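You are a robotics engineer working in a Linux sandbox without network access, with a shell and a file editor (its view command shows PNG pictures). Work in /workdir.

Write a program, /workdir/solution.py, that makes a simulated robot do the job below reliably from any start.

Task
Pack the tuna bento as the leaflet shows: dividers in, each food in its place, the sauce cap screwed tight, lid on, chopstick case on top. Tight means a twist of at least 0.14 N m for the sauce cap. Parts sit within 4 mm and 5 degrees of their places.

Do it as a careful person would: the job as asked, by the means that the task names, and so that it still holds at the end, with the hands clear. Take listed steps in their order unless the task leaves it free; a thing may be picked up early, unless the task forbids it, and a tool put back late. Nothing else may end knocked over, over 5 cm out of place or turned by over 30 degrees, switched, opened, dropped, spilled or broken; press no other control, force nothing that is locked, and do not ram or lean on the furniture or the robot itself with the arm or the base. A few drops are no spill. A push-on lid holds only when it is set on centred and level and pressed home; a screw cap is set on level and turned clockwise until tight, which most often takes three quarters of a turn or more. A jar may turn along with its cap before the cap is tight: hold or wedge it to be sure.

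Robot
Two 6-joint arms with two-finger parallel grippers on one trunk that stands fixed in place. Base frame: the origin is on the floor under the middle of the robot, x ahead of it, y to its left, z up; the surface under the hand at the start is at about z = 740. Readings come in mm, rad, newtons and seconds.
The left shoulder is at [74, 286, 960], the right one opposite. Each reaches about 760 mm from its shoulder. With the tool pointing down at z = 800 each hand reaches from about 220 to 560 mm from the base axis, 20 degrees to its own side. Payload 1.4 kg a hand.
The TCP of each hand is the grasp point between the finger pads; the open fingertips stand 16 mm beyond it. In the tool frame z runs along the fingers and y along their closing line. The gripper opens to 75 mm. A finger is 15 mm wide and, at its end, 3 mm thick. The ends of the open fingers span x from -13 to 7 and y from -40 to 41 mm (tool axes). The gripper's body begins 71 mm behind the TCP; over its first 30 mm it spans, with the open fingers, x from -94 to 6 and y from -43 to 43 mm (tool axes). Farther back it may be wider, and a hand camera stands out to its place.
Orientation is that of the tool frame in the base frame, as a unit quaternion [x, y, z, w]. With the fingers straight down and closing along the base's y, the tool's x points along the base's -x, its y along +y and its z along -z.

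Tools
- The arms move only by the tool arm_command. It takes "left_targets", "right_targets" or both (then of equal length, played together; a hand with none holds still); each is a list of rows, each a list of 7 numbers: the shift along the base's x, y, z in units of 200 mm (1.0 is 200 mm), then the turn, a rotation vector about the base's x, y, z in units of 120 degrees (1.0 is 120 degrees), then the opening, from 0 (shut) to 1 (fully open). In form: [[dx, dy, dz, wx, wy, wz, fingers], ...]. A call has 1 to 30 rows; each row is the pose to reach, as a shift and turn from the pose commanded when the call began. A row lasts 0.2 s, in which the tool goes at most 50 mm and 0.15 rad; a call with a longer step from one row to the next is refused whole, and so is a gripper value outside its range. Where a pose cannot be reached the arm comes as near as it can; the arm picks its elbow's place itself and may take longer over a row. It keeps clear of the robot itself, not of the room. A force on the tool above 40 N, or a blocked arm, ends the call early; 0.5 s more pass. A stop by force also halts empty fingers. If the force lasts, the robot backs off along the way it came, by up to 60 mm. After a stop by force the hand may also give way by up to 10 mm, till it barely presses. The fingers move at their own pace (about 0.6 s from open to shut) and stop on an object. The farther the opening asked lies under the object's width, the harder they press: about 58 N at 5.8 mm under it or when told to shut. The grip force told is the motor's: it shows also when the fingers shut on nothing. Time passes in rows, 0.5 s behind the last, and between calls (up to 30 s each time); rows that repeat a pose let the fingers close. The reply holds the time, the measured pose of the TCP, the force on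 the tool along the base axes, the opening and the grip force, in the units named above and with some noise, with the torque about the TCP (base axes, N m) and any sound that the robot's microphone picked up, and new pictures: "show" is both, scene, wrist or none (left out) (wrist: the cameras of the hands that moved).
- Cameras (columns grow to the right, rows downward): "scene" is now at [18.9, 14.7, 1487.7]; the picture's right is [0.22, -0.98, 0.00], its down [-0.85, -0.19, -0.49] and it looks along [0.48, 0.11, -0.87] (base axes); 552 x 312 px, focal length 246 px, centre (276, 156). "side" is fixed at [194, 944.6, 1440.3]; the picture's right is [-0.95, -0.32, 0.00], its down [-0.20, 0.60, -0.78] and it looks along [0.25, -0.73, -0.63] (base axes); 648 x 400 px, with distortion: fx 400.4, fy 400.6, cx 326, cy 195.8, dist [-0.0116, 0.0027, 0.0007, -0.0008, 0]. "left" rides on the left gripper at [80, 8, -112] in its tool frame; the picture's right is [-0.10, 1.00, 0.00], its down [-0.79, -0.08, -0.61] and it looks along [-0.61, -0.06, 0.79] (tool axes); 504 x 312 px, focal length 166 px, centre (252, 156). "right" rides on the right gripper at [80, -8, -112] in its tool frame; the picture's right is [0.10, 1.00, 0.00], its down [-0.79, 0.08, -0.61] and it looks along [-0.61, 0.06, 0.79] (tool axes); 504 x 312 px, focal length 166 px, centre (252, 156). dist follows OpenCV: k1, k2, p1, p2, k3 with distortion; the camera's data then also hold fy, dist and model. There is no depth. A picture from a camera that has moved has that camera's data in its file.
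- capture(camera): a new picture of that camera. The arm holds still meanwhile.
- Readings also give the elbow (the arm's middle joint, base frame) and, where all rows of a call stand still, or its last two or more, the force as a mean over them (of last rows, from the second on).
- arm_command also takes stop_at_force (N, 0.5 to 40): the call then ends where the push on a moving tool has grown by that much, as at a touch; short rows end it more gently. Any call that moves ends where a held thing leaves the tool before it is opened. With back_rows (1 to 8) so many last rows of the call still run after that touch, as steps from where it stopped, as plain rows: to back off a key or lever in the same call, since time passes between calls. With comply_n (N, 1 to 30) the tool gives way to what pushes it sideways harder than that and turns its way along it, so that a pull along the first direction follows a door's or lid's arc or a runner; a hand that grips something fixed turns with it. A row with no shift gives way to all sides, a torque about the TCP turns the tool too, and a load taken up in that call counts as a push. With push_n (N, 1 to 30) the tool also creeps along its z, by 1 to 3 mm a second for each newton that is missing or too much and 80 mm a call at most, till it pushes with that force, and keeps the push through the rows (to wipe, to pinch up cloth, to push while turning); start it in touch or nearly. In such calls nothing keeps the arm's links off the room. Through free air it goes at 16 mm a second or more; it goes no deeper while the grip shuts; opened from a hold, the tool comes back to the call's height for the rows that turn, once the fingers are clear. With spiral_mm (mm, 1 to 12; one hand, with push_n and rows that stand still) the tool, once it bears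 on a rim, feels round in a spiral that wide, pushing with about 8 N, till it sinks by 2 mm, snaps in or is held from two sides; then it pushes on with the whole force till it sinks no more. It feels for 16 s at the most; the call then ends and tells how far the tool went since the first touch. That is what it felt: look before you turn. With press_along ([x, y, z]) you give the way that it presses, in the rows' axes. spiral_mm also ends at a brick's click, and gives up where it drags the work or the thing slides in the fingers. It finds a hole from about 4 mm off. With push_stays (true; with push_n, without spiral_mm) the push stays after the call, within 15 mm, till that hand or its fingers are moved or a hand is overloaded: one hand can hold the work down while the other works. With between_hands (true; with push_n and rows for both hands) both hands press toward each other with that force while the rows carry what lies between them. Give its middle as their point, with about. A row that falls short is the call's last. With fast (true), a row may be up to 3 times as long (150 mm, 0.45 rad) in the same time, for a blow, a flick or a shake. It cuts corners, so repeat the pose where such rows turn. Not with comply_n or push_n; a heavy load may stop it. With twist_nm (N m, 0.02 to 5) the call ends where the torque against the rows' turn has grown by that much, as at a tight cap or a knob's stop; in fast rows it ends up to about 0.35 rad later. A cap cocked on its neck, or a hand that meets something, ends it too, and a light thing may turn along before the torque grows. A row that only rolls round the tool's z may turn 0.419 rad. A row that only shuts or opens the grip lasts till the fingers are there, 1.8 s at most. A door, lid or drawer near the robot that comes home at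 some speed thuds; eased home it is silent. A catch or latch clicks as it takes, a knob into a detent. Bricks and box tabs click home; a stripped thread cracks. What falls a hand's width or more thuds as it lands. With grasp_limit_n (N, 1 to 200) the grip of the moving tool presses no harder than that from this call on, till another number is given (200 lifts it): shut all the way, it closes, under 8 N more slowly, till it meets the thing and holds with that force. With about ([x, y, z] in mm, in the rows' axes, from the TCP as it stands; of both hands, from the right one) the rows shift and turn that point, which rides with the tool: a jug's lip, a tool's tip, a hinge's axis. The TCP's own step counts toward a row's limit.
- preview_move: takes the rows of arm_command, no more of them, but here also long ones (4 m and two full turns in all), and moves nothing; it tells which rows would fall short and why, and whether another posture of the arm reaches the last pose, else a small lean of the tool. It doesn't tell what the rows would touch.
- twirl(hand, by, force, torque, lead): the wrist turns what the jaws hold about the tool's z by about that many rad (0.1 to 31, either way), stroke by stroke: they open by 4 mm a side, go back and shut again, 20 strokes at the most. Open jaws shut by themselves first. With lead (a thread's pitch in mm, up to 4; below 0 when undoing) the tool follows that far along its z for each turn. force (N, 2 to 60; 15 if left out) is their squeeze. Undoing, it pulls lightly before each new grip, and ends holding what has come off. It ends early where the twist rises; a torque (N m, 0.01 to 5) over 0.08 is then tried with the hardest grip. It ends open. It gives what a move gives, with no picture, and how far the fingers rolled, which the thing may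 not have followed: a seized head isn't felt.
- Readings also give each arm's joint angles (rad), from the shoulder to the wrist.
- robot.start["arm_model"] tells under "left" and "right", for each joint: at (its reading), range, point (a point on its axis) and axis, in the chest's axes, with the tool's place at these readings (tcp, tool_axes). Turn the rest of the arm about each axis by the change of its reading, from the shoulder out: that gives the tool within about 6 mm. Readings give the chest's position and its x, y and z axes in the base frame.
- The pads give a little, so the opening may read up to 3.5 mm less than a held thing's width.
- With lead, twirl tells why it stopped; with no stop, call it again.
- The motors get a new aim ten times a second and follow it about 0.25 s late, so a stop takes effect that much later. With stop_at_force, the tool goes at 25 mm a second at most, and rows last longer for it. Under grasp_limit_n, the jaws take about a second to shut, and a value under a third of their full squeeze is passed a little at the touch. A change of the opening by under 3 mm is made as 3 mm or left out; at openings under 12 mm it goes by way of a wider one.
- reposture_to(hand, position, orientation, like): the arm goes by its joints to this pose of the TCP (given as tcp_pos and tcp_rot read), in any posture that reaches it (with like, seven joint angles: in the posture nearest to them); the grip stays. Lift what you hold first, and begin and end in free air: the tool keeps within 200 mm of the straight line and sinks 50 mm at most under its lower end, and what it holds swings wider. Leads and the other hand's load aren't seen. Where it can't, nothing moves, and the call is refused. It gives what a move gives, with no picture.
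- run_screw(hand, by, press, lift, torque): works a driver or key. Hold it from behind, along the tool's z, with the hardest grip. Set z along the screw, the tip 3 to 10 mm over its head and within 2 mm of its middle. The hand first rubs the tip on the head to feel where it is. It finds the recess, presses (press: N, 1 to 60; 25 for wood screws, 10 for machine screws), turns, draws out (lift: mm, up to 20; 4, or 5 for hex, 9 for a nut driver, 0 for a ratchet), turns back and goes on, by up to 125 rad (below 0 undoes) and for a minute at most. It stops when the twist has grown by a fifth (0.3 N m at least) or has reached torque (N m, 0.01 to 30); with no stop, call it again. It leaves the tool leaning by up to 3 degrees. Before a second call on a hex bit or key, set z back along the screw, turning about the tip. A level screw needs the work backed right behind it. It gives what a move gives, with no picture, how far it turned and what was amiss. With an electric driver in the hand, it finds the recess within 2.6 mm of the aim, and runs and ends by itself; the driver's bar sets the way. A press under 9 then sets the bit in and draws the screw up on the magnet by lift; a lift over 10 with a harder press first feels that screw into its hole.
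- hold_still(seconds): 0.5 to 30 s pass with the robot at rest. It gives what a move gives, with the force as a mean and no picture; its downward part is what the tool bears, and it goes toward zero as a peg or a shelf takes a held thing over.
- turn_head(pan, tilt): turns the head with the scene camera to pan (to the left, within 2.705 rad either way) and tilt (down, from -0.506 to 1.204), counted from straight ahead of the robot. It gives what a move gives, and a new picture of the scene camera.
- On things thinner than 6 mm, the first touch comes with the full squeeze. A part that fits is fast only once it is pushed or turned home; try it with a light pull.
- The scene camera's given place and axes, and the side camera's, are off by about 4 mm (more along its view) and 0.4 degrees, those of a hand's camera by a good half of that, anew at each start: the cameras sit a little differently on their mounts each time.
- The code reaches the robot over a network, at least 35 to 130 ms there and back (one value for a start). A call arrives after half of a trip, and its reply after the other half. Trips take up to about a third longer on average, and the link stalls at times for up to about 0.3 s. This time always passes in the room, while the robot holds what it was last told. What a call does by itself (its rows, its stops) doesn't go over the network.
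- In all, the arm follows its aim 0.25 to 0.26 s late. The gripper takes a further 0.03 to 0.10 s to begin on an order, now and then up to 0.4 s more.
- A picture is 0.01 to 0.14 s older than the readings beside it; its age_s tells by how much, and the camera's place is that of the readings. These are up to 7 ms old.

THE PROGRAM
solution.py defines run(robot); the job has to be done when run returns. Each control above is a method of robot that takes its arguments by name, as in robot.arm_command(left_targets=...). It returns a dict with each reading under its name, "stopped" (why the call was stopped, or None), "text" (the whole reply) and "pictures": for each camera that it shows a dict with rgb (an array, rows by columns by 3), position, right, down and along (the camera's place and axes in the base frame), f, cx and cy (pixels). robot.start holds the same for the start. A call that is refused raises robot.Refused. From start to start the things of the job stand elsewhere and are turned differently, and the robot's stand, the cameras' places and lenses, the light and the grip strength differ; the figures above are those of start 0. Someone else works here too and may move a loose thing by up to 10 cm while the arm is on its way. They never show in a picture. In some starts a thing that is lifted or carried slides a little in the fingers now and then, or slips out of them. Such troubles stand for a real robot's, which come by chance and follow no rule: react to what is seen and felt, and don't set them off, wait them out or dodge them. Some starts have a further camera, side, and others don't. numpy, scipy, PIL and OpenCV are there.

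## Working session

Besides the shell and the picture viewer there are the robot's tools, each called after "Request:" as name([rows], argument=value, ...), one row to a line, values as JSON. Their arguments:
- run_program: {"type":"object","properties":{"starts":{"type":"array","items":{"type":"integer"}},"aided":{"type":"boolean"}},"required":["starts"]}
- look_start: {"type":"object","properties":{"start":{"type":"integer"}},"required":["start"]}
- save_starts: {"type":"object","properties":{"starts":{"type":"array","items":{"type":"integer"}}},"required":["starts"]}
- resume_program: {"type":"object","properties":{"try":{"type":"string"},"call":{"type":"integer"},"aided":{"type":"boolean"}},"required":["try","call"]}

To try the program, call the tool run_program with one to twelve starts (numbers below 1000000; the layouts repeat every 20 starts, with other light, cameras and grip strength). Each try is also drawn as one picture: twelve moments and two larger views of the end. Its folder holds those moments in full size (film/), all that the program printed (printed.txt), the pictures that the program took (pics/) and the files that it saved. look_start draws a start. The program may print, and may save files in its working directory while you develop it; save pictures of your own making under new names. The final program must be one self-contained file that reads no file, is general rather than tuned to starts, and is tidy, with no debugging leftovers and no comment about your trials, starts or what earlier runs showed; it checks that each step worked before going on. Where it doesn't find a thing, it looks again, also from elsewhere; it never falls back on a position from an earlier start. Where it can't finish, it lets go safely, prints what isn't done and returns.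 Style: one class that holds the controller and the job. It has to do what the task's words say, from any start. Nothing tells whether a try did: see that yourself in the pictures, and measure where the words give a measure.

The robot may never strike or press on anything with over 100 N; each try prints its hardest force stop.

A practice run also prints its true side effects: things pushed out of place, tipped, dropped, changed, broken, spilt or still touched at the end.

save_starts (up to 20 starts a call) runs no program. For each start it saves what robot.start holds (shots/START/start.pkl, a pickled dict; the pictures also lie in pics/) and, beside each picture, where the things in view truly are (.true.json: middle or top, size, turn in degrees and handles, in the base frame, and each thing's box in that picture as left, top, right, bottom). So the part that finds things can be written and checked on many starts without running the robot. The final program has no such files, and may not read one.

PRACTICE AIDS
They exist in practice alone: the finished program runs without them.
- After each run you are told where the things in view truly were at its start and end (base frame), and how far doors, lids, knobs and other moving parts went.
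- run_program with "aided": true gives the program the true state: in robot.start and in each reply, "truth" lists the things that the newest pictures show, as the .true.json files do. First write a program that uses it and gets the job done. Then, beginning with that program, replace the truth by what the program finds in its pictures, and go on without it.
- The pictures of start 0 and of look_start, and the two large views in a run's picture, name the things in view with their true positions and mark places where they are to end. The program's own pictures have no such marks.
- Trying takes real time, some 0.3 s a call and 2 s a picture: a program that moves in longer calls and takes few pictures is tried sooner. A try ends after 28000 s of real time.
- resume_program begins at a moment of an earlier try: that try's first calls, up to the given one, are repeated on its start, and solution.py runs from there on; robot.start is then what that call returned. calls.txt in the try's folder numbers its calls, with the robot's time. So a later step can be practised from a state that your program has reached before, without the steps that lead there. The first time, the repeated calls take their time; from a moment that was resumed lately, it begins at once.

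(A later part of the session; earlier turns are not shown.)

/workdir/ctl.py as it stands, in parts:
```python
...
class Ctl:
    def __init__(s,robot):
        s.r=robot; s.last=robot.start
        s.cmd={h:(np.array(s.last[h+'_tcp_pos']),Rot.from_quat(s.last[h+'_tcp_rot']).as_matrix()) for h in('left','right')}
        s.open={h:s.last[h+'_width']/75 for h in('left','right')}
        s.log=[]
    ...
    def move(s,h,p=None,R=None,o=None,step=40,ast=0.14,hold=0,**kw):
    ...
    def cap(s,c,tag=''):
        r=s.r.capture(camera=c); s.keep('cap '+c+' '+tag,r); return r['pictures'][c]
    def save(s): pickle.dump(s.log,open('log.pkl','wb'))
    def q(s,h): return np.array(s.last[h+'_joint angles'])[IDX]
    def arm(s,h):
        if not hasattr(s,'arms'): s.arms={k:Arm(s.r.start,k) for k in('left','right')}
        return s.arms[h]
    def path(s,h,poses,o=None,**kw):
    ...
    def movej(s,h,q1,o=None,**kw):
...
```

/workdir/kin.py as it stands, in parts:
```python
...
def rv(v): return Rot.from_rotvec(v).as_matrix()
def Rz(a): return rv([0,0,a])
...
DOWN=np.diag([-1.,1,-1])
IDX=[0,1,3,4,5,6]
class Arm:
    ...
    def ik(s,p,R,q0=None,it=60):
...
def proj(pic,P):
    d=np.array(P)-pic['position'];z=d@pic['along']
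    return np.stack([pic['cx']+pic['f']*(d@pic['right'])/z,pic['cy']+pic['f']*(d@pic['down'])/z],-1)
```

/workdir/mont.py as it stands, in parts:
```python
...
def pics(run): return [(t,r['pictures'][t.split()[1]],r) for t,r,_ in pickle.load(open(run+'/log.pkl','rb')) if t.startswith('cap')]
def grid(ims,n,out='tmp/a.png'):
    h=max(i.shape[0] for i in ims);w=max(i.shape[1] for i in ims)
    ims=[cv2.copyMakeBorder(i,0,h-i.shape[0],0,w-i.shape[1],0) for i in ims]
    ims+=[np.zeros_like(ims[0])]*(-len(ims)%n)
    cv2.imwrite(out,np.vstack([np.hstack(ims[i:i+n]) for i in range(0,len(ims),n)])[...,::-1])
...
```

View /workdir/tmp/a.png

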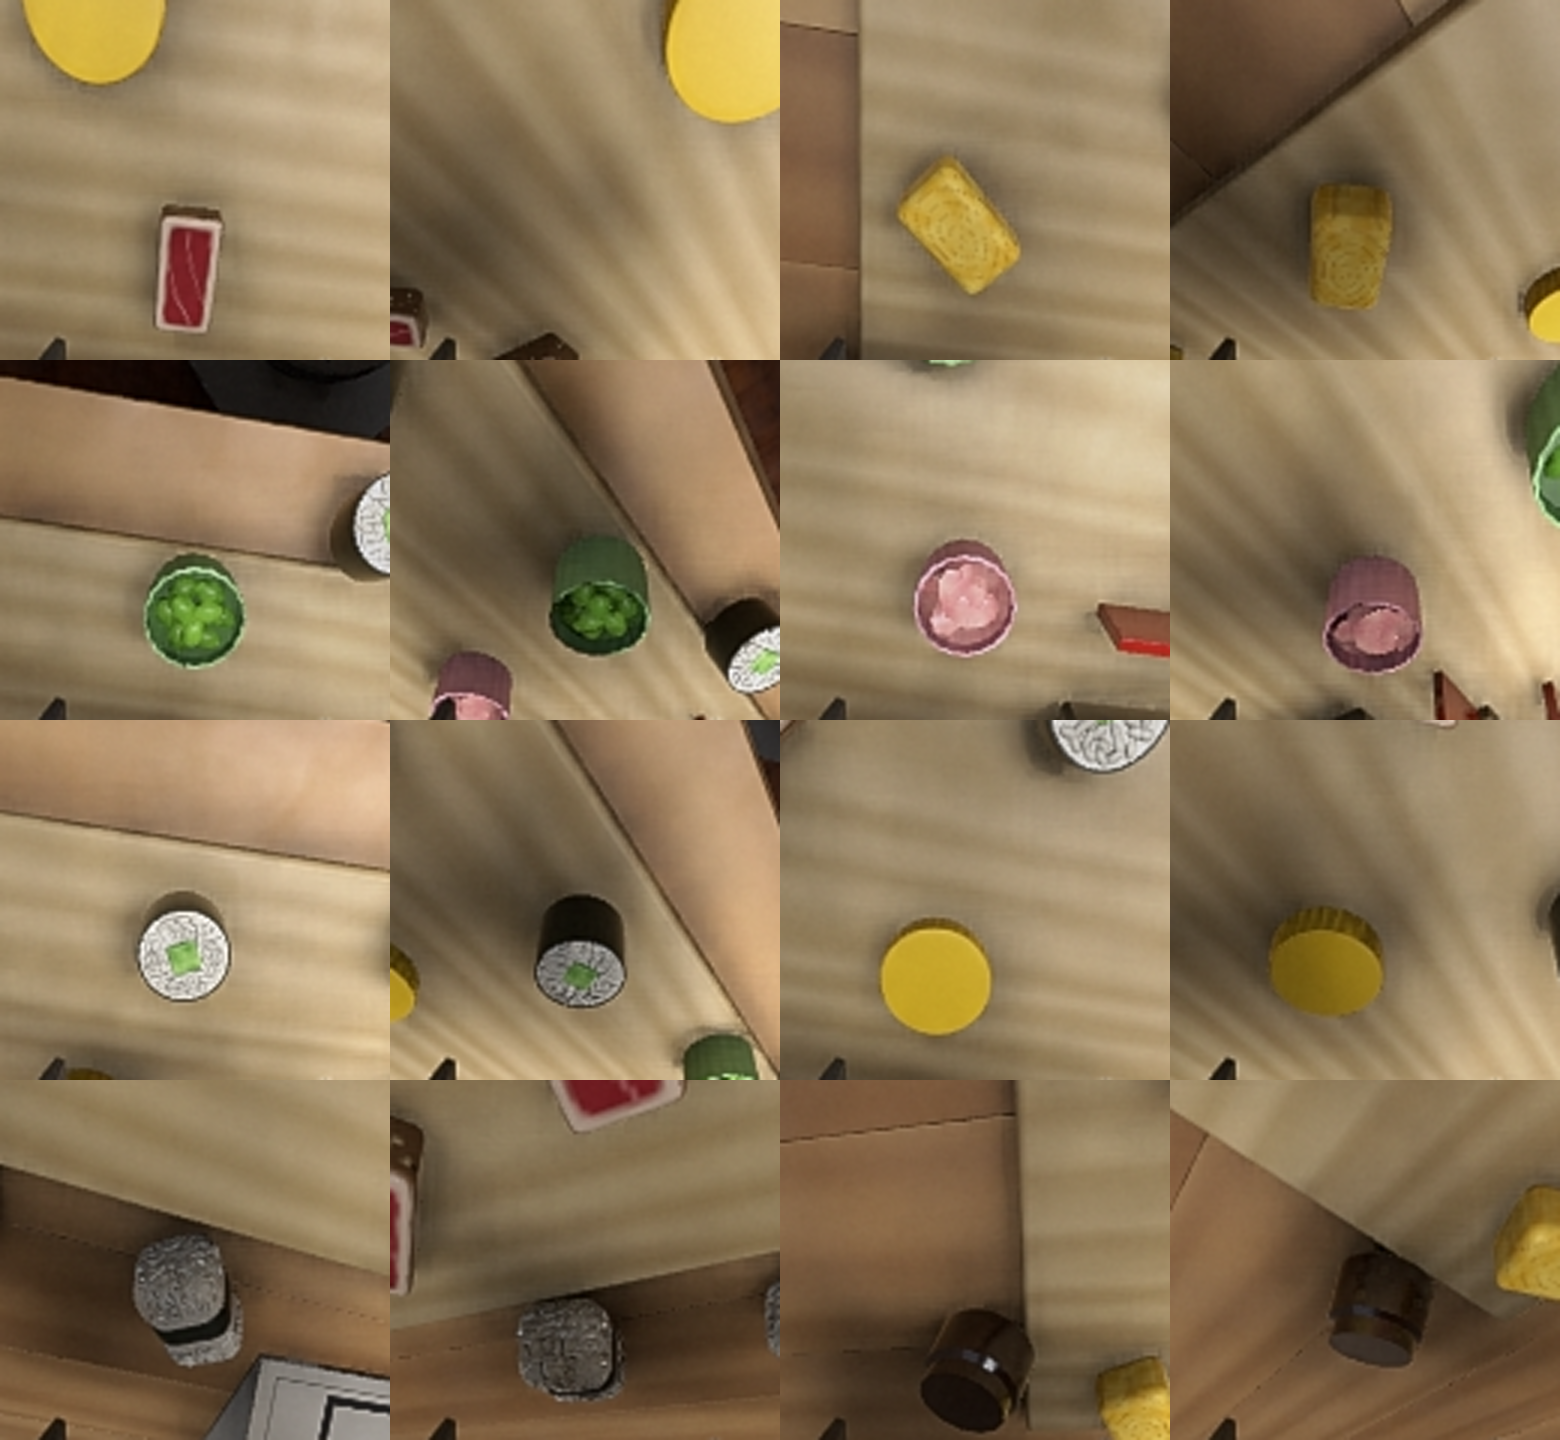

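View /workdir/tmp/b.png

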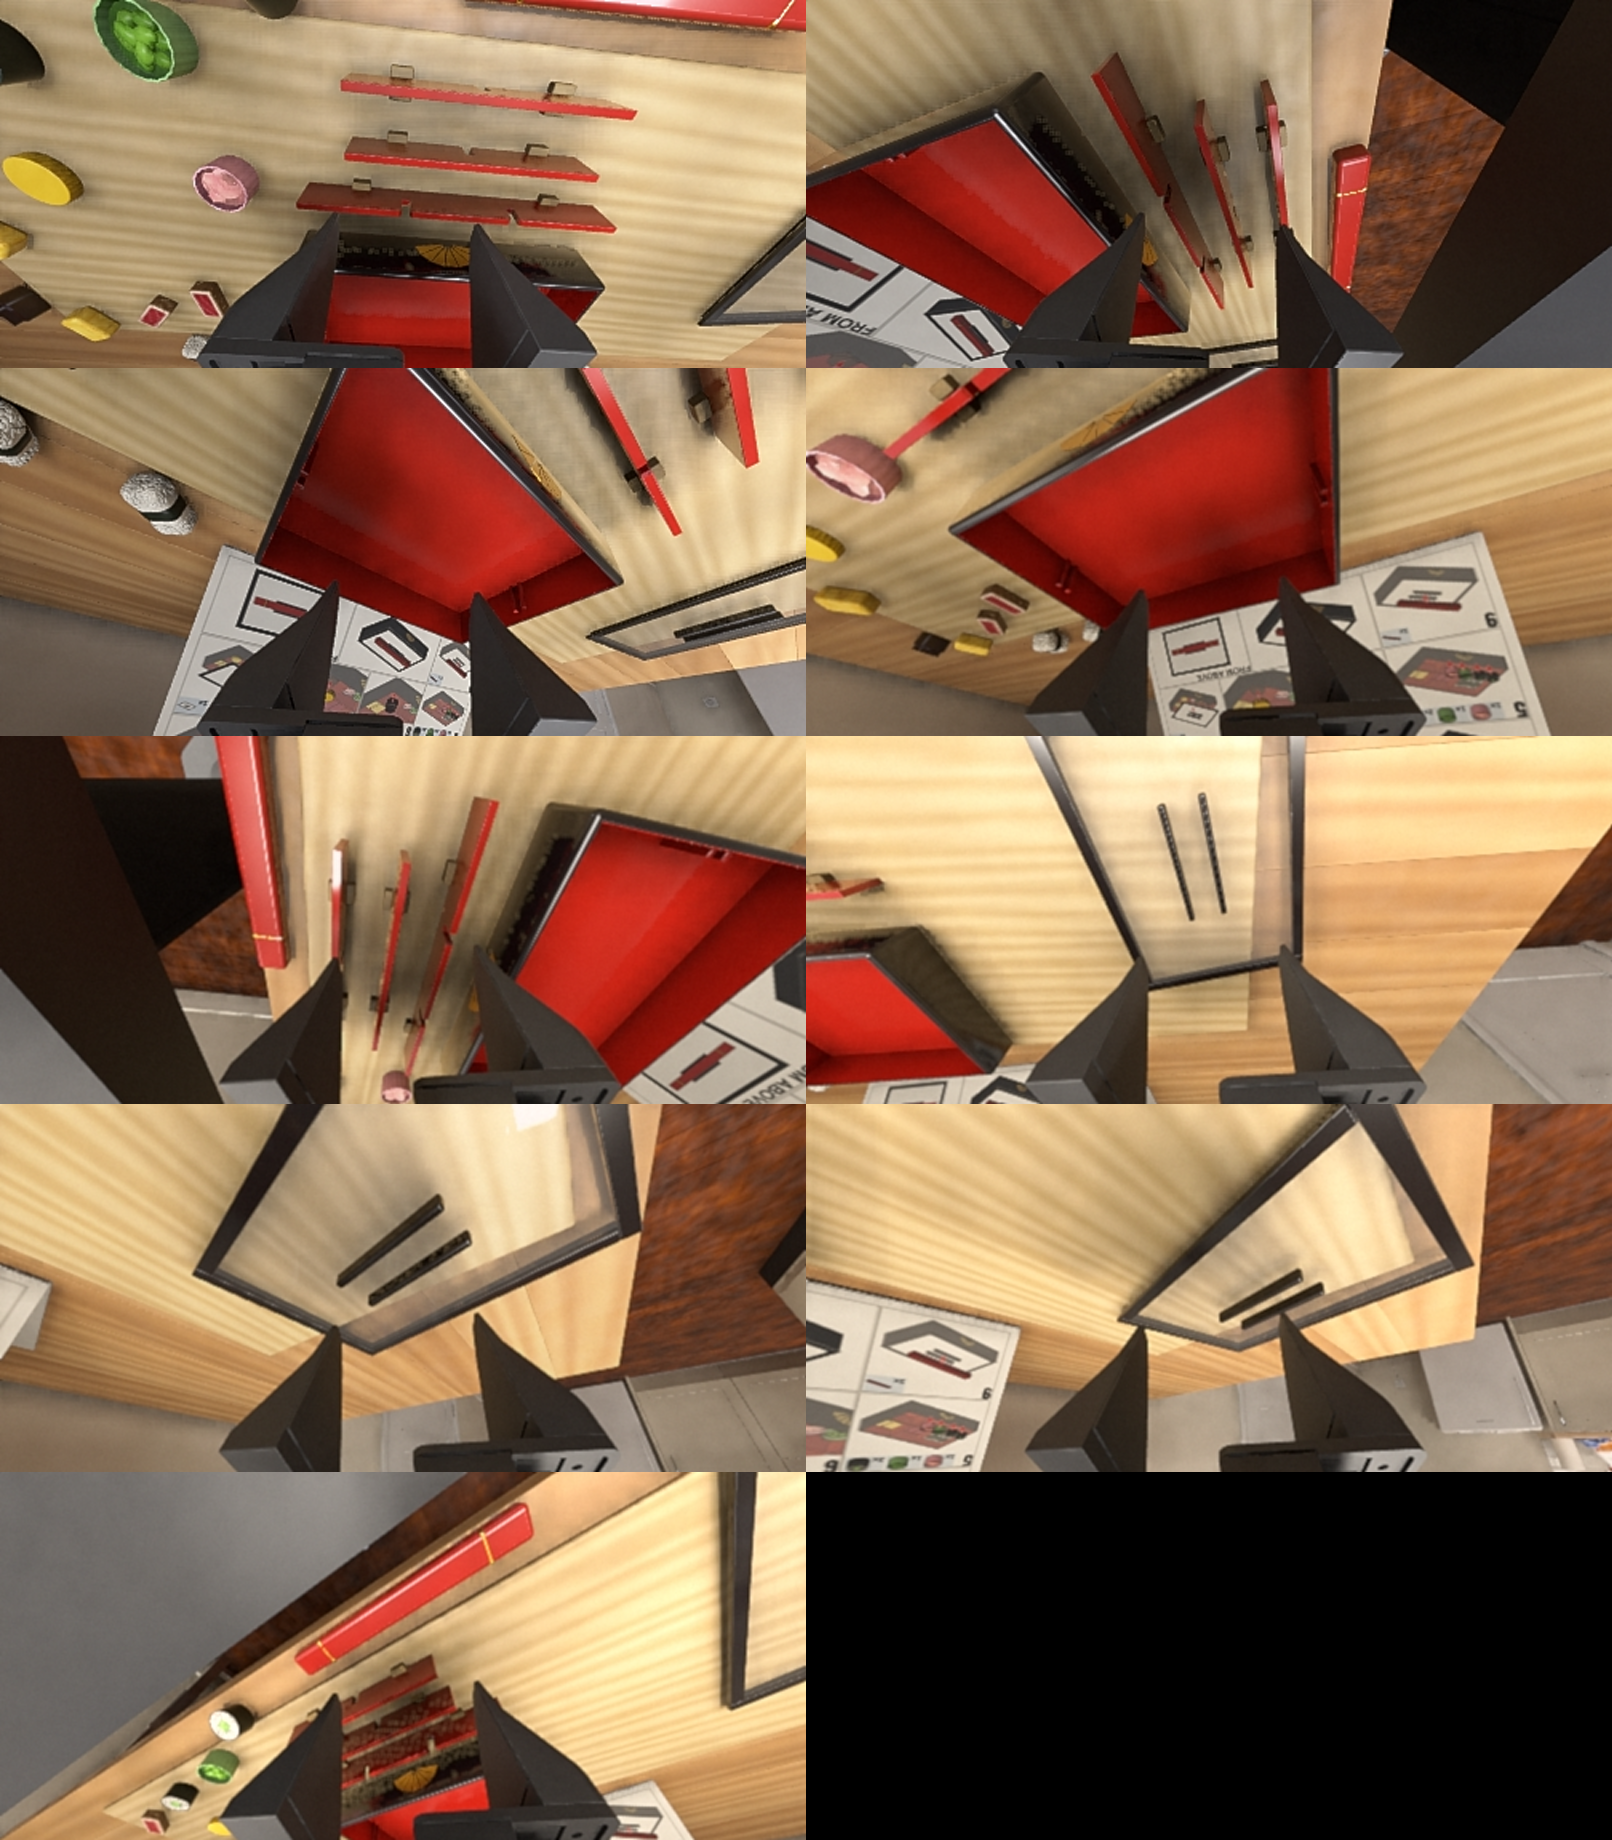

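```bash
cd /workdir; cat > solution.py <<'E'
import os,sys,time
sys.path.insert(0,'/workdir')
from ctl import *
def camof(h,p,R):
    sg=1 if h=='left' else -1
    return dict(position=p+R@[80,8*sg,-112],right=R@[-0.1*sg,0.995,0],down=R@[-0.79,-0.08*sg,-0.61],along=R@[-0.61,-0.06*sg,0.79],f=166.2,cx=252,cy=156)
def run(robot):
    c=Ctl(robot)
    rng=np.random.default_rng(1)
    b=robot.start['truth'][0]; B=Rz(np.radians(b['yaw']))
    t=np.linspace(-1,1,12)
    sides=[np.c_[119*t,np.full(12,s*84),np.full(12,28)] for s in(-1,1)]+[np.c_[np.full(12,s*119),84*t,np.full(12,28)] for s in(-1,1)]
    sides=[s@B.T+b['centre'] for s in sides]
    for h,sg in(('left',1),('right',-1)):
        a=c.arm(h); qh=c.q(h); qs=[]
        c.cap(h,'open'); 
        for o in (0.8,0.6,0.4,0.2,0):
            c.move(h,o=o,hold=2); c.cap(h,'open')
        while len(qs)<45:
            p=np.array([rng.uniform(280,560),sg*rng.uniform(-80,330),rng.uniform(850,930)])
            R=rv(np.r_[rng.normal(size=2)*0.25,0])@Rz(rng.uniform(-2.5,2.5))@DOWN
            cam=camof(h,p,R); ok=True
            for s in sides:
                uv=proj(cam,s); z=(s-cam['position'])@cam['along']
                v=(z>30)&(uv[:,0]>8)&(uv[:,0]<496)&(uv[:,1]>8)&(uv[:,1]<304)&~((abs(uv[:,0]-252)<(uv[:,1]-120)*1.0)&(abs(uv[:,0]-252)<125))
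                ok&=v.sum()>=7
            if not ok: continue
            q,e=a.ik(p,R,qh)
            if e<0.5 and (q>a.rng[:,0]+0.1).all() and (q<a.rng[:,1]-0.1).all() and q[2]>0.4 and cam['position'][0]>230: qs.append(q)
        cur=qh;order=[]
        while qs:
            i=int(np.argmin([np.abs(q-cur).sum() for q in qs]));cur=qs.pop(i);order.append(cur)
        for i,q in enumerate(order):
            c.movej(h,q); c.cap(h,'box')
            if i in(5,30):
                for j in range(6):
                    for s in(1,-1):
                        c.movej(h,q+s*np.eye(6)[j]*0.05); c.movej(h,q); c.cap(h,f'lash{j}{s}')
        c.movej(h,qh)
    c.save()
E
```

```text
(no output)
```

Request:
run_program(starts=[4,24], aided=true)

```text
start 4: the program ran to its end; ended at 272 s after 348 calls; force stops 0; side effects: none; picture: runs/007_start4/film.png
truly, at the start (base frame, mm): bento box middle [470.0, 20.0, 777.0], turned -90.0 degrees; long divider middle [343.0, 20.0, 767.0], turned -90.0 degrees; bento lid middle [344.0, 408.0, 761.0], turned 9.0 degrees; short divider middle [305.0, 20.0, 767.0], turned -90.0 degrees; short divider middle [267.0, 20.0, 767.0], turned -90.0 degrees; rice ball middle [601.0, -179.0, 754.0], turned 128.0 degrees; omelette slice middle [410.0, -382.0, 761.0], turned -42.0 degrees; cucumber roll middle [224.0, -105.0, 757.0], turned -155.0 degrees; rice ball middle [589.0, -266.0, 760.0], turned 82.0 degrees; omelette slice middle [541.0, -374.0, 761.0], turned 114.0 degrees; cucumber roll middle [271.0, -264.0, 762.0], turned 25.0 degrees; seared tuna slice middle [292.0, -363.0, 758.0], turned 40.0 degrees; seared tuna slice middle [430.0, -265.0, 758.0], turned -90.0 degrees; seared tuna slice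 middle [514.0, -289.0, 758.0], turned 47.0 degrees; bean cup middle [258.0, -167.0, 763.0], turned 153.0 degrees; ginger cup middle [340.0, -152.0, 763.0], turned 27.0 degrees
truly, at the end (base frame, mm): bento box middle [470.0, 20.0, 777.0], turned -90.0 degrees; long divider middle [343.0, 20.0, 767.0], turned -90.0 degrees; bento lid middle [344.0, 408.0, 761.0], turned 9.0 degrees; short divider middle [305.0, 20.0, 767.0], turned -90.0 degrees; short divider middle [267.0, 20.0, 767.0], turned -90.0 degrees; rice ball middle [601.0, -179.0, 754.0], turned 128.0 degrees; omelette slice middle [410.0, -382.0, 761.0], turned -42.0 degrees; cucumber roll middle [224.0, -105.0, 757.0], turned -155.0 degrees; rice ball middle [589.0, -266.0, 760.0], turned 82.0 degrees; omelette slice middle [541.0, -374.0, 761.0], turned 114.0 degrees; cucumber roll middle [271.0, -264.0, 762.0], turned 25.0 degrees; seared tuna slice middle [292.0, -363.0, 758.0], turned 40.0 degrees; seared tuna slice middle [430.0, -265.0, 758.0], turned -90.0 degrees; seared tuna slice middle [514.0, -289.0, 758.0], turned 47.0 degrees; bean cup middle [258.0, -167.0, 763.0], turned 153.0 degrees; ginger cup middle [340.0, -152.0, 763.0], turned 27.0 degrees

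start 24: the program ran to its end; ended at 227 s after 348 calls; force stops 0; side effects: none; picture: runs/007_start24/film.png
truly, at the start (base frame, mm): bento box middle [470.0, 20.0, 777.0], turned -90.0 degrees; long divider middle [343.0, 20.0, 767.0], turned -90.0 degrees; bento lid middle [344.0, 408.0, 761.0], turned 9.0 degrees; short divider middle [305.0, 20.0, 767.0], turned -90.0 degrees; short divider middle [267.0, 20.0, 767.0], turned -90.0 degrees; rice ball middle [601.0, -179.0, 754.0], turned 128.0 degrees; omelette slice middle [410.0, -382.0, 761.0], turned -42.0 degrees; cucumber roll middle [224.0, -105.0, 757.0], turned -155.0 degrees; rice ball middle [589.0, -266.0, 760.0], turned 82.0 degrees; omelette slice middle [541.0, -374.0, 761.0], turned 114.0 degrees; cucumber roll middle [271.0, -264.0, 762.0], turned 25.0 degrees; seared tuna slice middle [292.0, -363.0, 758.0], turned 40.0 degrees; seared tuna slice middle [430.0, -265.0, 758.0], turned -90.0 degrees; seared tuna slice middle [514.0, -289.0, 758.0], turned 47.0 degrees; bean cup middle [258.0, -167.0, 763.0], turned 153.0 degrees; ginger cup middle [340.0, -152.0, 763.0], turned 27.0 degrees
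truly, at the end (base frame, mm): bento box middle [470.0, 20.0, 777.0], turned -90.0 degrees; long divider middle [343.0, 20.0, 767.0], turned -90.0 degrees; bento lid middle [344.0, 408.0, 761.0], turned 9.0 degrees; short divider middle [305.0, 20.0, 767.0], turned -90.0 degrees; short divider middle [267.0, 20.0, 767.0], turned -90.0 degrees; rice ball middle [601.0, -179.0, 754.0], turned 128.0 degrees; omelette slice middle [410.0, -382.0, 761.0], turned -42.0 degrees; cucumber roll middle [224.0, -105.0, 757.0], turned -155.0 degrees; rice ball middle [589.0, -266.0, 760.0], turned 82.0 degrees; omelette slice middle [541.0, -374.0, 761.0], turned 114.0 degrees; cucumber roll middle [271.0, -264.0, 762.0], turned 25.0 degrees; seared tuna slice middle [292.0, -363.0, 758.0], turned 40.0 degrees; seared tuna slice middle [430.0, -265.0, 758.0], turned -90.0 degrees; seared tuna slice middle [514.0, -289.0, 758.0], turned 47.0 degrees; bean cup middle [258.0, -167.0, 763.0], turned 153.0 degrees; ginger cup middle [340.0, -152.0, 763.0], turned 27.0 degrees
rm would meet the other arm; short by 11.0 mm and 0.122 rad)']
STOP None ['row 1 (row 1: the arm would meet the other arm; short by 9.0 mm and 0.122 rad)']
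STOP None ['row 1 (row 1: the arm would meet the other arm; short by 10.0 mm and 0.122 rad)']
STOP None ['row 1 (row 1: the arm would meet the other arm; short by 11.0 mm and 0.122 rad)']
STOP None ['row 1 (row 1: the arm would meet the other arm; short by 10.0 mm and 0.122 rad)']
STOP None ['row 1 (row 1: the arm would meet the other arm; short by 10.0 mm and 0.122 rad)']
STOP None ['row 1 (row 1: the arm would meet the other arm; short by 10.0 mm and 0.122 rad)']
STOP None ['row 1 (row 1: the arm would meet the other arm; short by 10.0 mm and 0.122 rad)']
STOP None ['row 1 (row 1: the arm would meet the other arm; short by 10.0 mm and 0.122 rad)']
STOP None ['row 1 (row 1: the arm would meet the other arm; short by 9.0 mm and 0.122 rad)']
STOP None ['row 1 (row 1: the arm would meet the other arm; short by 9.0 mm and 0.122 rad)']
STOP None ['row 1 (row 1: the arm would meet the other arm; short by 10.0 mm and 0.122 rad)']
STOP None ['row 1 (row 1: the arm would meet the other arm; short by 11.0 mm and 0.122 rad)']
STOP None ['row 1 (row 1: the arm would meet the other arm; short by 9.0 mm and 0.122 rad)']
STOP None ['row 1 (row 1: the arm would meet the other arm; short by 10.0 mm and 0.122 rad)']
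STOP None ['row 1 (row 1: the arm would meet the other arm; short by 10.0 mm and 0.122 rad)']
STOP None ['row 1 (row 1: the arm would meet the other arm; short by 10.0 mm and 0.122 rad)']
STOP None ['row 1 (row 1: the arm would meet the other arm; short by 10.0 mm and 0.122 rad)']
STOP None ['row 1 (row 1: the arm would meet the other arm; short by 10.0 mm and 0.122 rad)']
STOP None ['row 1 (row 1: the arm would meet the other arm; short by 9.0 mm and 0.14 rad)']
STOP None ['row 1 (row 1: the arm would meet the other arm; short by 10.0 mm and 0.122 rad)']
STOP None ['row 4 (row 4: the arm would meet the other arm; short by 2.0 mm and 0.157 rad)']
STOP None ['row 1 (row 1: the arm would meet the other arm; short by 20.0 mm and 0.087 rad)']
STOP None ['row 1 (row 1: the arm would meet the other arm; short by 13.0 mm and 0.122 rad)']
STOP None ['row 1 (row 1: the arm would meet the other arm; short by 10.0 mm and 0.122 rad)']
STOP None ['row 1 (row 1: the arm would meet the other arm; short by 15.0 mm and 0.122 rad)']
STOP None ['row 1 (row 1: the arm would meet the other arm; short by 38.0 mm and 0.052 rad)']
```

```bash
cd /workdir; cat > tmp/armerr.py <<'E'
import sys; sys.path.insert(0,'/workdir')
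from kin import *; from mont import *
from scipy.ndimage import map_coordinates
np.set_printoptions(precision=2,suppress=True,linewidth=170)
def T(R,p): M=np.eye(4);M[:3,:3]=R;M[:3,3]=p;return M
def camT(p): return T(Rot.from_matrix(np.array([p['right'],p['down'],p['along']]).T).as_matrix(),p['position'])
def ex(d): return T(rv(d[3:]),d[:3])
def pr(P): return P[...,:2]/P[...,2:]*166.2+[251.5,155.5]
def fitbox(pic,TB,ia,ib,M=None):
    im=pic['rgb'].astype('f4'); F=cv2.GaussianBlur(im[...,0]-1.5*im[...,1]+0*im[...,2],(0,0),0.6); F=np.maximum(F,0)
    t=np.linspace(-.95,.95,60); o=np.ones(60)
    P=np.vstack([np.c_[ia*t,s*ib*o,55*o] for s in(-1,1)]+[np.c_[s*ia*o,ib*t,55*o] for s in(-1,1)])
    N=np.repeat([[0,1,0],[0,-1,0],[1,0,0],[-1,0,0]],60,0)*1.; D=np.repeat([[1,0,0],[1,0,0],[0,1,0],[0,1,0]],60,0)*1.
    if M is None: M=np.linalg.inv(camT(pic))@TB
    for rg in(30,20,10,5,3,2,2):
        C=P@M[:3,:3].T+M[:3,3]; uv=pr(C); d=pr(C+D@M[:3,:3].T)-uv; n=np.c_[-d[:,1],d[:,0]]/np.linalg.norm(d,axis=1)[:,None]
        n*=np.sign(((pr(C+N@M[:3,:3].T)-uv)*n).sum(1))[:,None]
        ok=(C[:,2]>20)&(uv[:,0]>4)&(uv[:,0]<499)&(uv[:,1]>4)&(uv[:,1]<307)&~((abs(uv[:,0]-252)<(uv[:,1]-128)*1.0+50)&(uv[:,1]>128)&(abs(uv[:,0]-252)<130))
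        s=np.arange(-rg-1,rg+1.01,.25); pts=uv[:,None]+n[:,None]*s[None,:,None]
        v=map_coordinates(F,[pts[...,1],pts[...,0]],order=3 if rg<4 else 1,mode='nearest')
        if rg>4: v=np.minimum(v,30)
        g=v[:,8:]-v[:,:-8]; k=g[:,1:-1].argmax(1)+1; i=np.arange(len(k)); a,b,c=g[i,k-1],g[i,k],g[i,k+1]
        off=s[4:-4][k]+.25*np.clip((a-c)/(2*(a-2*b+c)-1e-6),-1,1); ok&=b>10; tg=uv+n*off[:,None]
        for it in range(5):
            C=P@M[:3,:3].T+M[:3,3]; r=((tg-pr(C))*n).sum(1)
            gp=np.c_[n*166.2/C[:,2:],-(n*C[:,:2]).sum(1)*166.2/C[:,2]**2]; J=np.c_[gp,np.cross(C,gp)]
            w=ok/(1+(r/(0.15*rg))**2) 
            dd=np.linalg.solve((J*w[:,None]).T@J+np.diag([1e-3]*3+[30]*3),(J*w[:,None]).T@r); M=ex(dd)@M
    return M,np.median(np.abs(r[ok])),[int((ok&(abs(r)<.6))[j*60:j*60+60].sum()) for j in range(4)]
if __name__=='__main__':
    run=sys.argv[1]; TB=T(Rz(-np.pi/2),[470,20,750]); D=[]
    for t,p,r in pics(run):
        h=t.split()[1]
        if 'open' in t: continue
        M,res,n=fitbox(p,TB,119.5,84); Ct=TB@np.linalg.inv(M)
        tool=T(Rot.from_quat(r[h+'_tcp_rot']).as_matrix(),r[h+'_tcp_pos'])
        X=np.linalg.inv(tool)@camT(p); tt=Ct@np.linalg.inv(X)
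        D.append((h,t,np.array(r[h+'_joint angles'])[IDX],tool,X,Ct,res,n,p['age_s']))
        if len(sys.argv)>2 and h==sys.argv[2]: print(t[4:].ljust(13),D[-1][2],'dp',tt[:3,3]-tool[:3,3],'dr',np.degrees(Rot.from_matrix(tt[:3,:3]@tool[:3,:3].T).as_rotvec()),round(res,2),n)
    pickle.dump(D,open(run+'/fit.pkl','wb'))
E
python3 tmp/armerr.py runs/007_start4 right | head -42; python3 tmp/armerr.py runs/007_start24
```

```text
right box     [0.11 0.13 1.87 1.04 1.54 0.22] dp [-9.87 -6.32  5.19] dr [-0.11 -0.45  0.31] 0.12 [60, 41, 60, 33]
right box     [0.33 0.15 1.92 0.75 1.54 0.5 ] dp [-8.2  -4.77  3.12] dr [-0.31 -0.49  0.27] 0.1 [60, 36, 60, 32]
right box     [0.45 0.15 1.97 0.7  1.68 0.65] dp [-8.37 -3.26  1.89] dr [-0.29 -0.22  0.29] 0.11 [60, 36, 60, 23]
right box     [0.32 0.17 2.14 0.62 1.52 0.72] dp [-7.71 -4.3   1.77] dr [-0.53 -0.5   0.34] 0.09 [56, 39, 51, 3]
right box     [0.07 0.16 2.14 0.66 1.39 0.65] dp [-7.49 -4.92  2.41] dr [-0.21 -0.48 -0.15] 0.1 [44, 59, 18, 60]
right box     [0.19 0.35 2.02 0.68 1.25 0.81] dp [-6.1  -4.86  2.19] dr [-0.27 -0.57  0.12] 0.12 [60, 47, 60, 2]
right lash01  [0.2  0.35 2.01 0.68 1.24 0.83] dp [-6.9  -2.93  2.67] dr [-0.23 -0.54  0.21] 0.12 [58, 46, 60, 1]
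right lash0-1 [0.19 0.35 2.01 0.68 1.24 0.83] dp [-5.82 -4.57  1.93] dr [-0.15 -0.59 -0.13] 0.11 [53, 48, 58, 4]
right lash11  [0.2  0.4  2.01 0.68 1.24 0.83] dp [-5.52 -7.68  1.65] dr [ 0.07 -0.26  0.21] 0.12 [59, 49, 59, 5]
right lash1-1 [0.19 0.35 2.   0.68 1.24 0.83] dp [-5.91 -4.23  1.88] dr [-0.12 -0.63 -0.13] 0.11 [49, 47, 58, 4]
right lash21  [0.2  0.35 2.   0.68 1.24 0.83] dp [-5.97 -4.36  2.17] dr [-0.15 -0.58 -0.16] 0.09 [46, 47, 58, 4]
right lash2-1 [0.2  0.35 1.98 0.68 1.24 0.83] dp [-5.65 -4.31  1.63] dr [-0.14 -0.63 -0.15] 0.07 [45, 47, 56, 7]
right lash31  [0.2  0.35 1.98 0.69 1.24 0.83] dp [-6.34 -4.18  2.18] dr [-0.18 -0.52 -0.18] 0.08 [48, 47, 57, 6]
right lash3-1 [0.2  0.35 1.98 0.65 1.24 0.83] dp [-5.2  -4.23  1.08] dr [-0.07 -0.71 -0.15] 0.07 [45, 47, 54, 9]
right lash41  [0.2  0.35 1.99 0.66 1.25 0.83] dp [-5.47 -4.15  1.48] dr [-0.1  -0.71 -0.15] 0.07 [45, 47, 55, 9]
right lash4-1 [0.19 0.35 1.99 0.66 1.2  0.83] dp [-6.18 -3.85  2.29] dr [-0.08 -0.62 -0.14] 0.1 [47, 45, 59, 6]
right lash51  [0.2  0.35 1.99 0.66 1.21 0.86] dp [-5.81 -3.86  1.58] dr [-0.01 -0.65 -0.25] 0.09 [45, 46, 56, 7]
right lash5-1 [0.2  0.35 1.99 0.66 1.21 0.82] dp [-5.89 -3.68  2.13] dr [-0.08 -0.64 -0.02] 0.09 [52, 45, 59, 6]
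right box     [-0.18  0.36  1.99  0.98  1.07  0.48] dp [-4.84 -6.6   2.63] dr [-0.28 -1.31 -0.4 ] 0.09 [60, 60, 60, 60]
right box     [-0.18  0.34  1.82  1.09  1.29 -0.09] dp [ -5.65 -12.5    5.41] dr [ 0.36 -0.91 -0.16] 0.08 [60, 40, 60, 33]
right box     [ 0.06  0.34  1.71  0.94  1.51 -0.16] dp [ -5.88 -11.29   6.84] dr [ 0.35 -0.15  0.21] 0.09 [60, 22, 60, 34]
right box     [ 0.04  0.53  1.58  1.05  1.49 -0.19] dp [ -2.88 -12.36   6.69] dr [-0.03 -0.42  0.53] 0.11 [60, 15, 60, 25]
right box     [-0.03  0.69  1.31  1.07  1.44 -0.23] dp [-3.18 -7.99  0.32] dr [ 0.47 -0.71  0.22] 0.14 [36, 55, 46, 56]
right box     [ 0.11  0.61  1.26  1.13  1.58 -0.15] dp [-3.49 -4.85 -0.71] dr [ 1.02 -0.32  0.84] 0.12 [44, 47, 51, 52]
right box     [ 0.08  0.64  1.21  1.34  1.71 -0.22] dp [-3.02 -7.02  2.18] dr [ 0.81 -0.41  0.3 ] 0.1 [51, 27, 53, 34]
right box     [ 0.27  0.56  1.36  1.2   1.7  -0.01] dp [-4.66 -8.59  7.93] dr [-0.34  0.06  0.52] 0.08 [60, 5, 60, 24]
right box     [0.17 0.64 1.3  1.13 1.54 0.14] dp [-5.2  -6.08 -0.34] dr [ 0.22 -0.48  0.56] 0.12 [44, 48, 44, 47]
right box     [0.1  0.66 1.3  1.2  1.32 0.11] dp [-2.91 -7.15  2.58] dr [ 0.06 -0.64  0.32] 0.1 [60, 35, 60, 32]
right box     [0.27 0.66 1.35 0.99 1.32 0.35] dp [-5.7  -5.38  3.1 ] dr [-0.3  -0.05  0.67] 0.1 [60, 25, 60, 33]
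right box     [0.44 0.59 1.35 0.93 1.45 0.37] dp [-4.58 -3.94 -3.98] dr [0.82 0.29 0.9 ] 0.09 [60, 0, 60, 40]
right box     [0.35 0.5  1.62 0.83 1.62 0.39] dp [-6.06 -4.14  0.51] dr [-0.03  0.02  0.49] 0.09 [45, 30, 45, 23]
right box     [-0.02  0.5   1.63  0.83  1.09  0.09] dp [-2.98 -9.37  1.99] dr [ 0.1  -0.58  0.25] 0.1 [60, 47, 60, 48]
right box     [ 0.16  0.86  1.06  1.06  1.15 -0.13] dp [-1.79 -5.96 -1.04] dr [ 0.69 -0.54  0.28] 0.1 [59, 23, 60, 50]
right box     [ 0.26  1.    0.74  1.11  1.3  -0.21] dp [-0.84 -6.37 -1.28] dr [ 0.57 -0.07  0.28] 0.08 [40, 60, 54, 40]
right box     [ 0.3   1.03  0.7   1.15  1.45 -0.38] dp [-2.14 -7.98 -0.31] dr [ 0.53 -0.24  0.14] 0.14 [59, 3, 46, 49]
right box     [0.62 0.78 0.97 1.16 1.68 0.59] dp [-4.25 -3.5  -2.27] dr [-0.02  0.63  0.76] 0.09 [60, 0, 60, 56]
right box     [0.83 0.76 1.04 1.33 2.05 1.57] dp [-5.86 -1.53 -3.85] dr [-0.06  0.21  0.5 ] 0.08 [49, 34, 48, 27]
right box     [ 0.89  0.32  1.73  1.04  1.6  -0.75] dp [-0.32 -3.88 -1.79] dr [-0.4  -0.52 -0.07] 0.09 [27, 60, 24, 58]
right box     [ 0.81  0.35  1.76  1.02  1.62 -0.93] dp [-1.35 -2.32 -1.38] dr [-0.04 -0.41  0.2 ] 0.11 [15, 60, 22, 60]
right box     [ 0.9   0.39  1.83  0.95  1.7  -0.92] dp [-0.08 -3.21 -0.7 ] dr [-0.2   0.04  0.16] 0.09 [23, 60, 35, 59]
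right box     [ 0.93  0.31  1.79  1.    1.77 -1.  ] dp [-0.35 -2.08 -0.78] dr [-0.22 -0.27 -0.03] 0.11 [22, 60, 39, 59]
right box     [ 0.93  0.39  1.85  1.01  2.09 -1.36] dp [ 4.36 -2.83 -0.05] dr [0.37 0.81 0.05] 0.09 [0, 59, 59, 56]
```

```bash
cd /workdir; sed -i 's/^    return M,np.median(np.abs(r\[ok\])),/    g=ok\&(abs(r)<.5); fitbox.obs=(P[g]\/[ia,ib,55],tg[g],n[g])\n    return M,np.median(np.abs(r[ok])),/; s/res,n,p\[.age_s.\]))/res,n,fitbox.obs))/' tmp/armerr.py; python3 tmp/armerr.py runs/007_start4; python3 tmp/armerr.py runs/007_start24; cat > tmp/armfit.py <<'E'
import sys; sys.path.insert(0,'/workdir'); sys.path.insert(0,'/workdir/tmp')
from armerr import *
from scipy.optimize import least_squares
st=pickle.load(open('shots/4/start.pkl','rb'))
TB=T(Rz(-np.pi/2),[470,20,750])
for run in ('runs/007_start4','runs/007_start24'):
  DD=pickle.load(open(run+'/fit.pkl','rb'))
  for h in('left','right'):
    a=Arm(st,h); D=[];seen=[]
    for d in DD:
        if d[0]==h and 'box' in d[1] and sum(d[7])>110 and d[6]<0.2 and not any(np.abs(d[2]-s).max()<.03 for s in seen): D.append(d); seen.append(d[2])
    pre=[]
    for d in D:
        q,_=a.ik(d[3][:3,3],d[3][:3,:3],d[2]); p,R,P,A=a.fk(q,True)
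        cm=[(P[1]+P[2])/2,(P[2]+P[3])/2,P[3],P[4],P[5]+R@[0,0,40]]; ms=[1.4,1.0,0.45,0.4,0.7]
        tau=np.array([sum(m*np.cross(c-P[j],[0,0,-9.81e-3])@A[j] for k,(m,c) in enumerate(zip(ms,cm)) if k+1>=j) for j in range(6)])
        pre.append((P,A,tau,q))
    if h=='left' and run[-2:]!='24': print('fk vs reading',np.array([np.abs(p[3]-d[2]).max() for p,d in zip(pre,D)]).max(), 'tau',np.array([p[2] for p in pre]).mean(0),np.array([p[2] for p in pre]).std(0))
    def res(x,use):
        x=x*use; out=[]
        for d,(P,A,tau,q) in zip(D,pre):
            dq=np.radians(x[:6]+x[6:12]*tau+x[27:33]*np.tanh(tau/0.1))
            M=np.eye(4)
            for j in range(6): r=rv(A[j]*dq[j]); M=M@T(r,P[j]-r@P[j])
            C=M@d[3]@d[4]@ex(np.r_[x[12:15],np.radians(x[15:18])])
            Mb=np.linalg.inv(C)@TB@ex(np.r_[x[18:21],0,0,np.radians(x[21])])
            U,tg,n=d[8]; Q=(U*[119.5+x[22],84+x[23],55])@Mb[:3,:3].T+Mb[:3,3]
            xy=Q[:,:2]/Q[:,2:]; r2=(xy**2).sum(1)[:,None]; uv=xy*(1+x[25]*.01*r2)*(166.2+x[24])+[251.5,155.5]
            out.append(((tg-uv)*n).sum(1)[::3])
        return np.r_[np.concatenate(out),x*0.02]
    for name,idx in(('off+he',[*range(6),*range(12,18),22,23]),('+grav',[*range(6),*range(7,11),*range(12,18),22,23]),('+box',[*range(6),*range(7,11),*range(12,24)]),('+lens',[*range(6),*range(7,11),*range(12,26)]),('+lash',[*range(6),*range(7,11),*range(12,26),30,31])):
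        use=np.zeros(33);use[idx]=1
        def f(z): x=np.zeros(33);x[idx]=z;return res(x,use)
        r=least_squares(f,np.zeros(len(idx)),loss='soft_l1',f_scale=.5,max_nfev=12); x=np.zeros(33);x[idx]=r.x
        print(run[-2:],h,len(D),name,'rms %.2f'%r.fun.std(),'off',x[:6],'g',x[7:11],'he',x[12:18],'box',x[18:24],'lens',x[24:26],x[30:32])
E
time python3 tmp/armfit.py
```

```text
fk vs reading 0.004038918153633886 tau [ 0.    8.12  5.23  0.35  0.02 -0.  ] [0.   2.4  0.27 0.25 0.12 0.  ]
t4 left 42 off+he rms 1.34 off [ 0.57  0.2   0.36 -1.67  1.05 11.95] g [0. 0. 0. 0.] he [16.17  1.97 -3.51 -0.26 -5.02  6.56] box [ 0.    0.    0.    0.   -2.92 -3.23] lens [0. 0.] [0. 0.]
t4 left 42 +grav rms 1.36 off [ 0.46 -1.53  0.46 -1.47  1.1   2.69] g [0.1  0.04 0.56 1.47] he [-0.84 -0.37 -0.89 -0.35  0.18 -1.01] box [ 0.    0.    0.    0.   -1.32 -2.19] lens [0. 0.] [0. 0.]
t4 left 42 +box rms 1.33 off [ 0.44 -1.34  0.41 -1.39  1.09  2.66] g [ 0.09 -0.01  0.66  1.43] he [-0.87 -0.39 -0.9  -0.29  0.12 -0.95] box [ 0.51  0.94  0.18 -0.47 -1.33 -2.09] lens [0. 0.] [0. 0.]
t4 left 42 +lens rms 1.39 off [ 0.43 -1.17  0.47 -1.37  1.17  2.73] g [ 0.09 -0.02  0.52  1.36] he [-0.95 -0.31 -0.77 -0.43  0.07 -0.86] box [ 0.45  0.85  0.18 -0.47 -1.15 -1.92] lens [-0.38 -0.27] [0. 0.]
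t4 left 42 +lash rms 1.31 off [ 0.29 -1.75  1.86 -1.92  1.01  3.32] g [ 0.11 -0.2   0.74  1.45] he [-1.53 -0.4  -0.97 -0.36 -0.17 -0.24] box [ 0.79  1.24  0.2  -0.13 -1.81 -2.65] lens [-0.04  0.19] [ 0.16 -0.03]
t4 right 45 off+he rms 1.10 off [-0.3   0.61 -0.11 -0.04 -0.46  8.33] g [0. 0. 0. 0.] he [-21.35  -1.66  -3.73  -0.64   5.36  -6.96] box [ 0.    0.    0.    0.   -0.53 -1.69] lens [0. 0.] [0. 0.]
t4 right 45 +grav rms 1.09 off [-0.28 -0.06  0.63 -0.13 -0.46  9.48] g [ 0.04 -0.12  0.55  0.33] he [-24.22  -1.94  -1.72  -0.54   6.13  -7.79] box [ 0.    0.    0.    0.   -0.61 -1.66] lens [0. 0.] [0. 0.]
t4 right 45 +box rms 1.04 off [-0.28 -2.52  0.93  1.44 -0.48  9.14] g [ 0.16 -0.2   0.65  0.25] he [-23.05  -0.07  -1.53  -0.48   5.9   -7.48] box [ 4.07 -5.11 12.48 -0.5  -1.99 -2.84] lens [0. 0.] [0. 0.]
t4 right 45 +lens rms 1.03 off [-0.28 -3.    1.04  1.6  -0.53  8.04] g [ 0.18 -0.2   0.71  0.32] he [-21.07  -0.68  -3.21  -0.5    5.28  -6.67] box [ 4.42 -6.08 13.77 -0.44 -2.18 -2.99] lens [1.39 0.14] [0. 0.]
t4 right 45 +lash rms 1.00 off [-0.28 -2.93  1.    1.45 -0.52  9.29] g [ 0.17 -0.18  0.32 -0.19] he [-24.     0.19  -3.74  -0.48   6.06  -7.63] box [ 4.42 -5.83 14.17 -0.42 -2.13 -2.82] lens [1.47 0.18] [0.21 0.07]
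24 left 44 off+he rms 1.46 off [ 0.6   0.57  0.01 -1.38  1.08 14.95] g [0. 0. 0. 0.] he [25.86  2.71 -3.68 -0.71 -6.55  8.86] box [ 0.    0.    0.    0.   -3.85 -3.65] lens [0. 0.] [0. 0.]
24 left 44 +grav rms 1.27 off [ 0.46 -1.96  2.63 -2.02  1.01  3.29] g [ 0.14 -0.28  1.07  1.15] he [ 1.87  0.53 -1.36 -0.5   0.42 -0.54] box [ 0.    0.    0.    0.   -2.9  -2.89] lens [0. 0.] [0. 0.]
24 left 44 +box rms 1.26 off [ 0.42 -1.6   2.67 -2.23  0.96  2.72] g [ 0.11 -0.32  1.02  0.69] he [ 0.66  0.89 -2.27 -0.41  0.77 -0.96] box [ 1.55  2.37  0.51 -0.01 -2.04 -2.21] lens [0. 0.] [0. 0.]
24 left 44 +lens rms 1.24 off [ 0.42 -2.19  2.76 -1.81  0.94  5.89] g [ 0.13 -0.38  1.25  0.74] he [ 7.7  -0.07 -2.15 -0.46 -1.21  1.52] box [ 1.44  2.21  3.24 -0.01 -2.1  -2.13] lens [0.42 0.09] [0. 0.]
24 left 44 +lash rms 1.26 off [ 0.4  -1.89  2.14 -2.09  0.97  2.5 ] g [ 0.13 -0.23  1.07  2.24] he [-0.45 -0.54 -1.06 -0.55  0.86 -1.08] box [ 1.14  1.73  0.4   0.08 -2.85 -2.72] lens [-0.18  0.3 ] [ 0.06 -0.22]
24 right 33 off+he rms 1.21 off [-0.03  0.84 -0.69  0.27 -0.28  8.49] g [0. 0. 0. 0.] he [-19.04  -3.74  -1.96  -1.06   5.83  -7.21] box [ 0.    0.    0.    0.   -1.22 -1.98] lens [0. 0.] [0. 0.]
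24 right 33 +grav rms 1.19 off [ 0.04  1.44 -1.43  0.33 -0.25 12.32] g [-0.03  0.11 -0.43 -0.14] he [-27.49  -2.04  -2.72  -1.11   8.14 -10.2 ] box [ 0.    0.    0.    0.   -1.43 -2.04] lens [0. 0.] [0. 0.]
24 right 33 +box rms 1.14 off [ 0.18 -2.76 -1.71  3.17 -0.04  6.63] g [ 0.16  0.14 -0.68 -1.54] he [-15.02   1.66  -5.02  -0.99   4.66  -5.59] box [ 6.82 -8.75 23.95 -0.21 -3.65 -3.77] lens [0. 0.] [0. 0.]
24 right 33 +lens rms 1.15 off [ 0.2  -2.72 -1.88  3.29 -0.01  6.57] g [ 0.15  0.16 -0.8  -1.66] he [-14.84   1.57  -4.76  -1.05   4.6   -5.51] box [ 6.79 -8.69 24.52 -0.21 -3.57 -3.68] lens [-0.09 -0.17] [0. 0.]
24 right 33 +lash rms 1.11 off [ 0.16 -1.55 -1.5   1.45 -0.13  1.2 ] g [ 0.09  0.19 -0.89 -1.84] he [-2.98 -0.81 -3.38 -1.02  1.16 -1.24] box [ 4.44 -5.72 14.06 -0.3  -2.64 -3.  ] lens [ 0.01 -0.22] [0.69 0.22]
real	0m26.084s
user	0m45.540s
sys	0m0.045s
```

```bash
cd /workdir; python3 - <<'E'
import sys; sys.path.insert(0,'tmp')
from armerr import *
D=pickle.load(open('runs/007_start4/fit.pkl','rb'))
P=[x for x in pics('runs/007_start4') if 'open' not in x[0]]
ims=[]
for i in (69,88,91,98):
    im=up(P[i][1]['rgb'][:230],2); U,tg,n=D[i][8]
    for t in tg: cv2.circle(im,tuple(((t+.5)*2-.5).round().astype(int)),1,(0,255,255),-1)
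    ims.append(im)
grid(ims,2)
E
```

```text
(no output)
```

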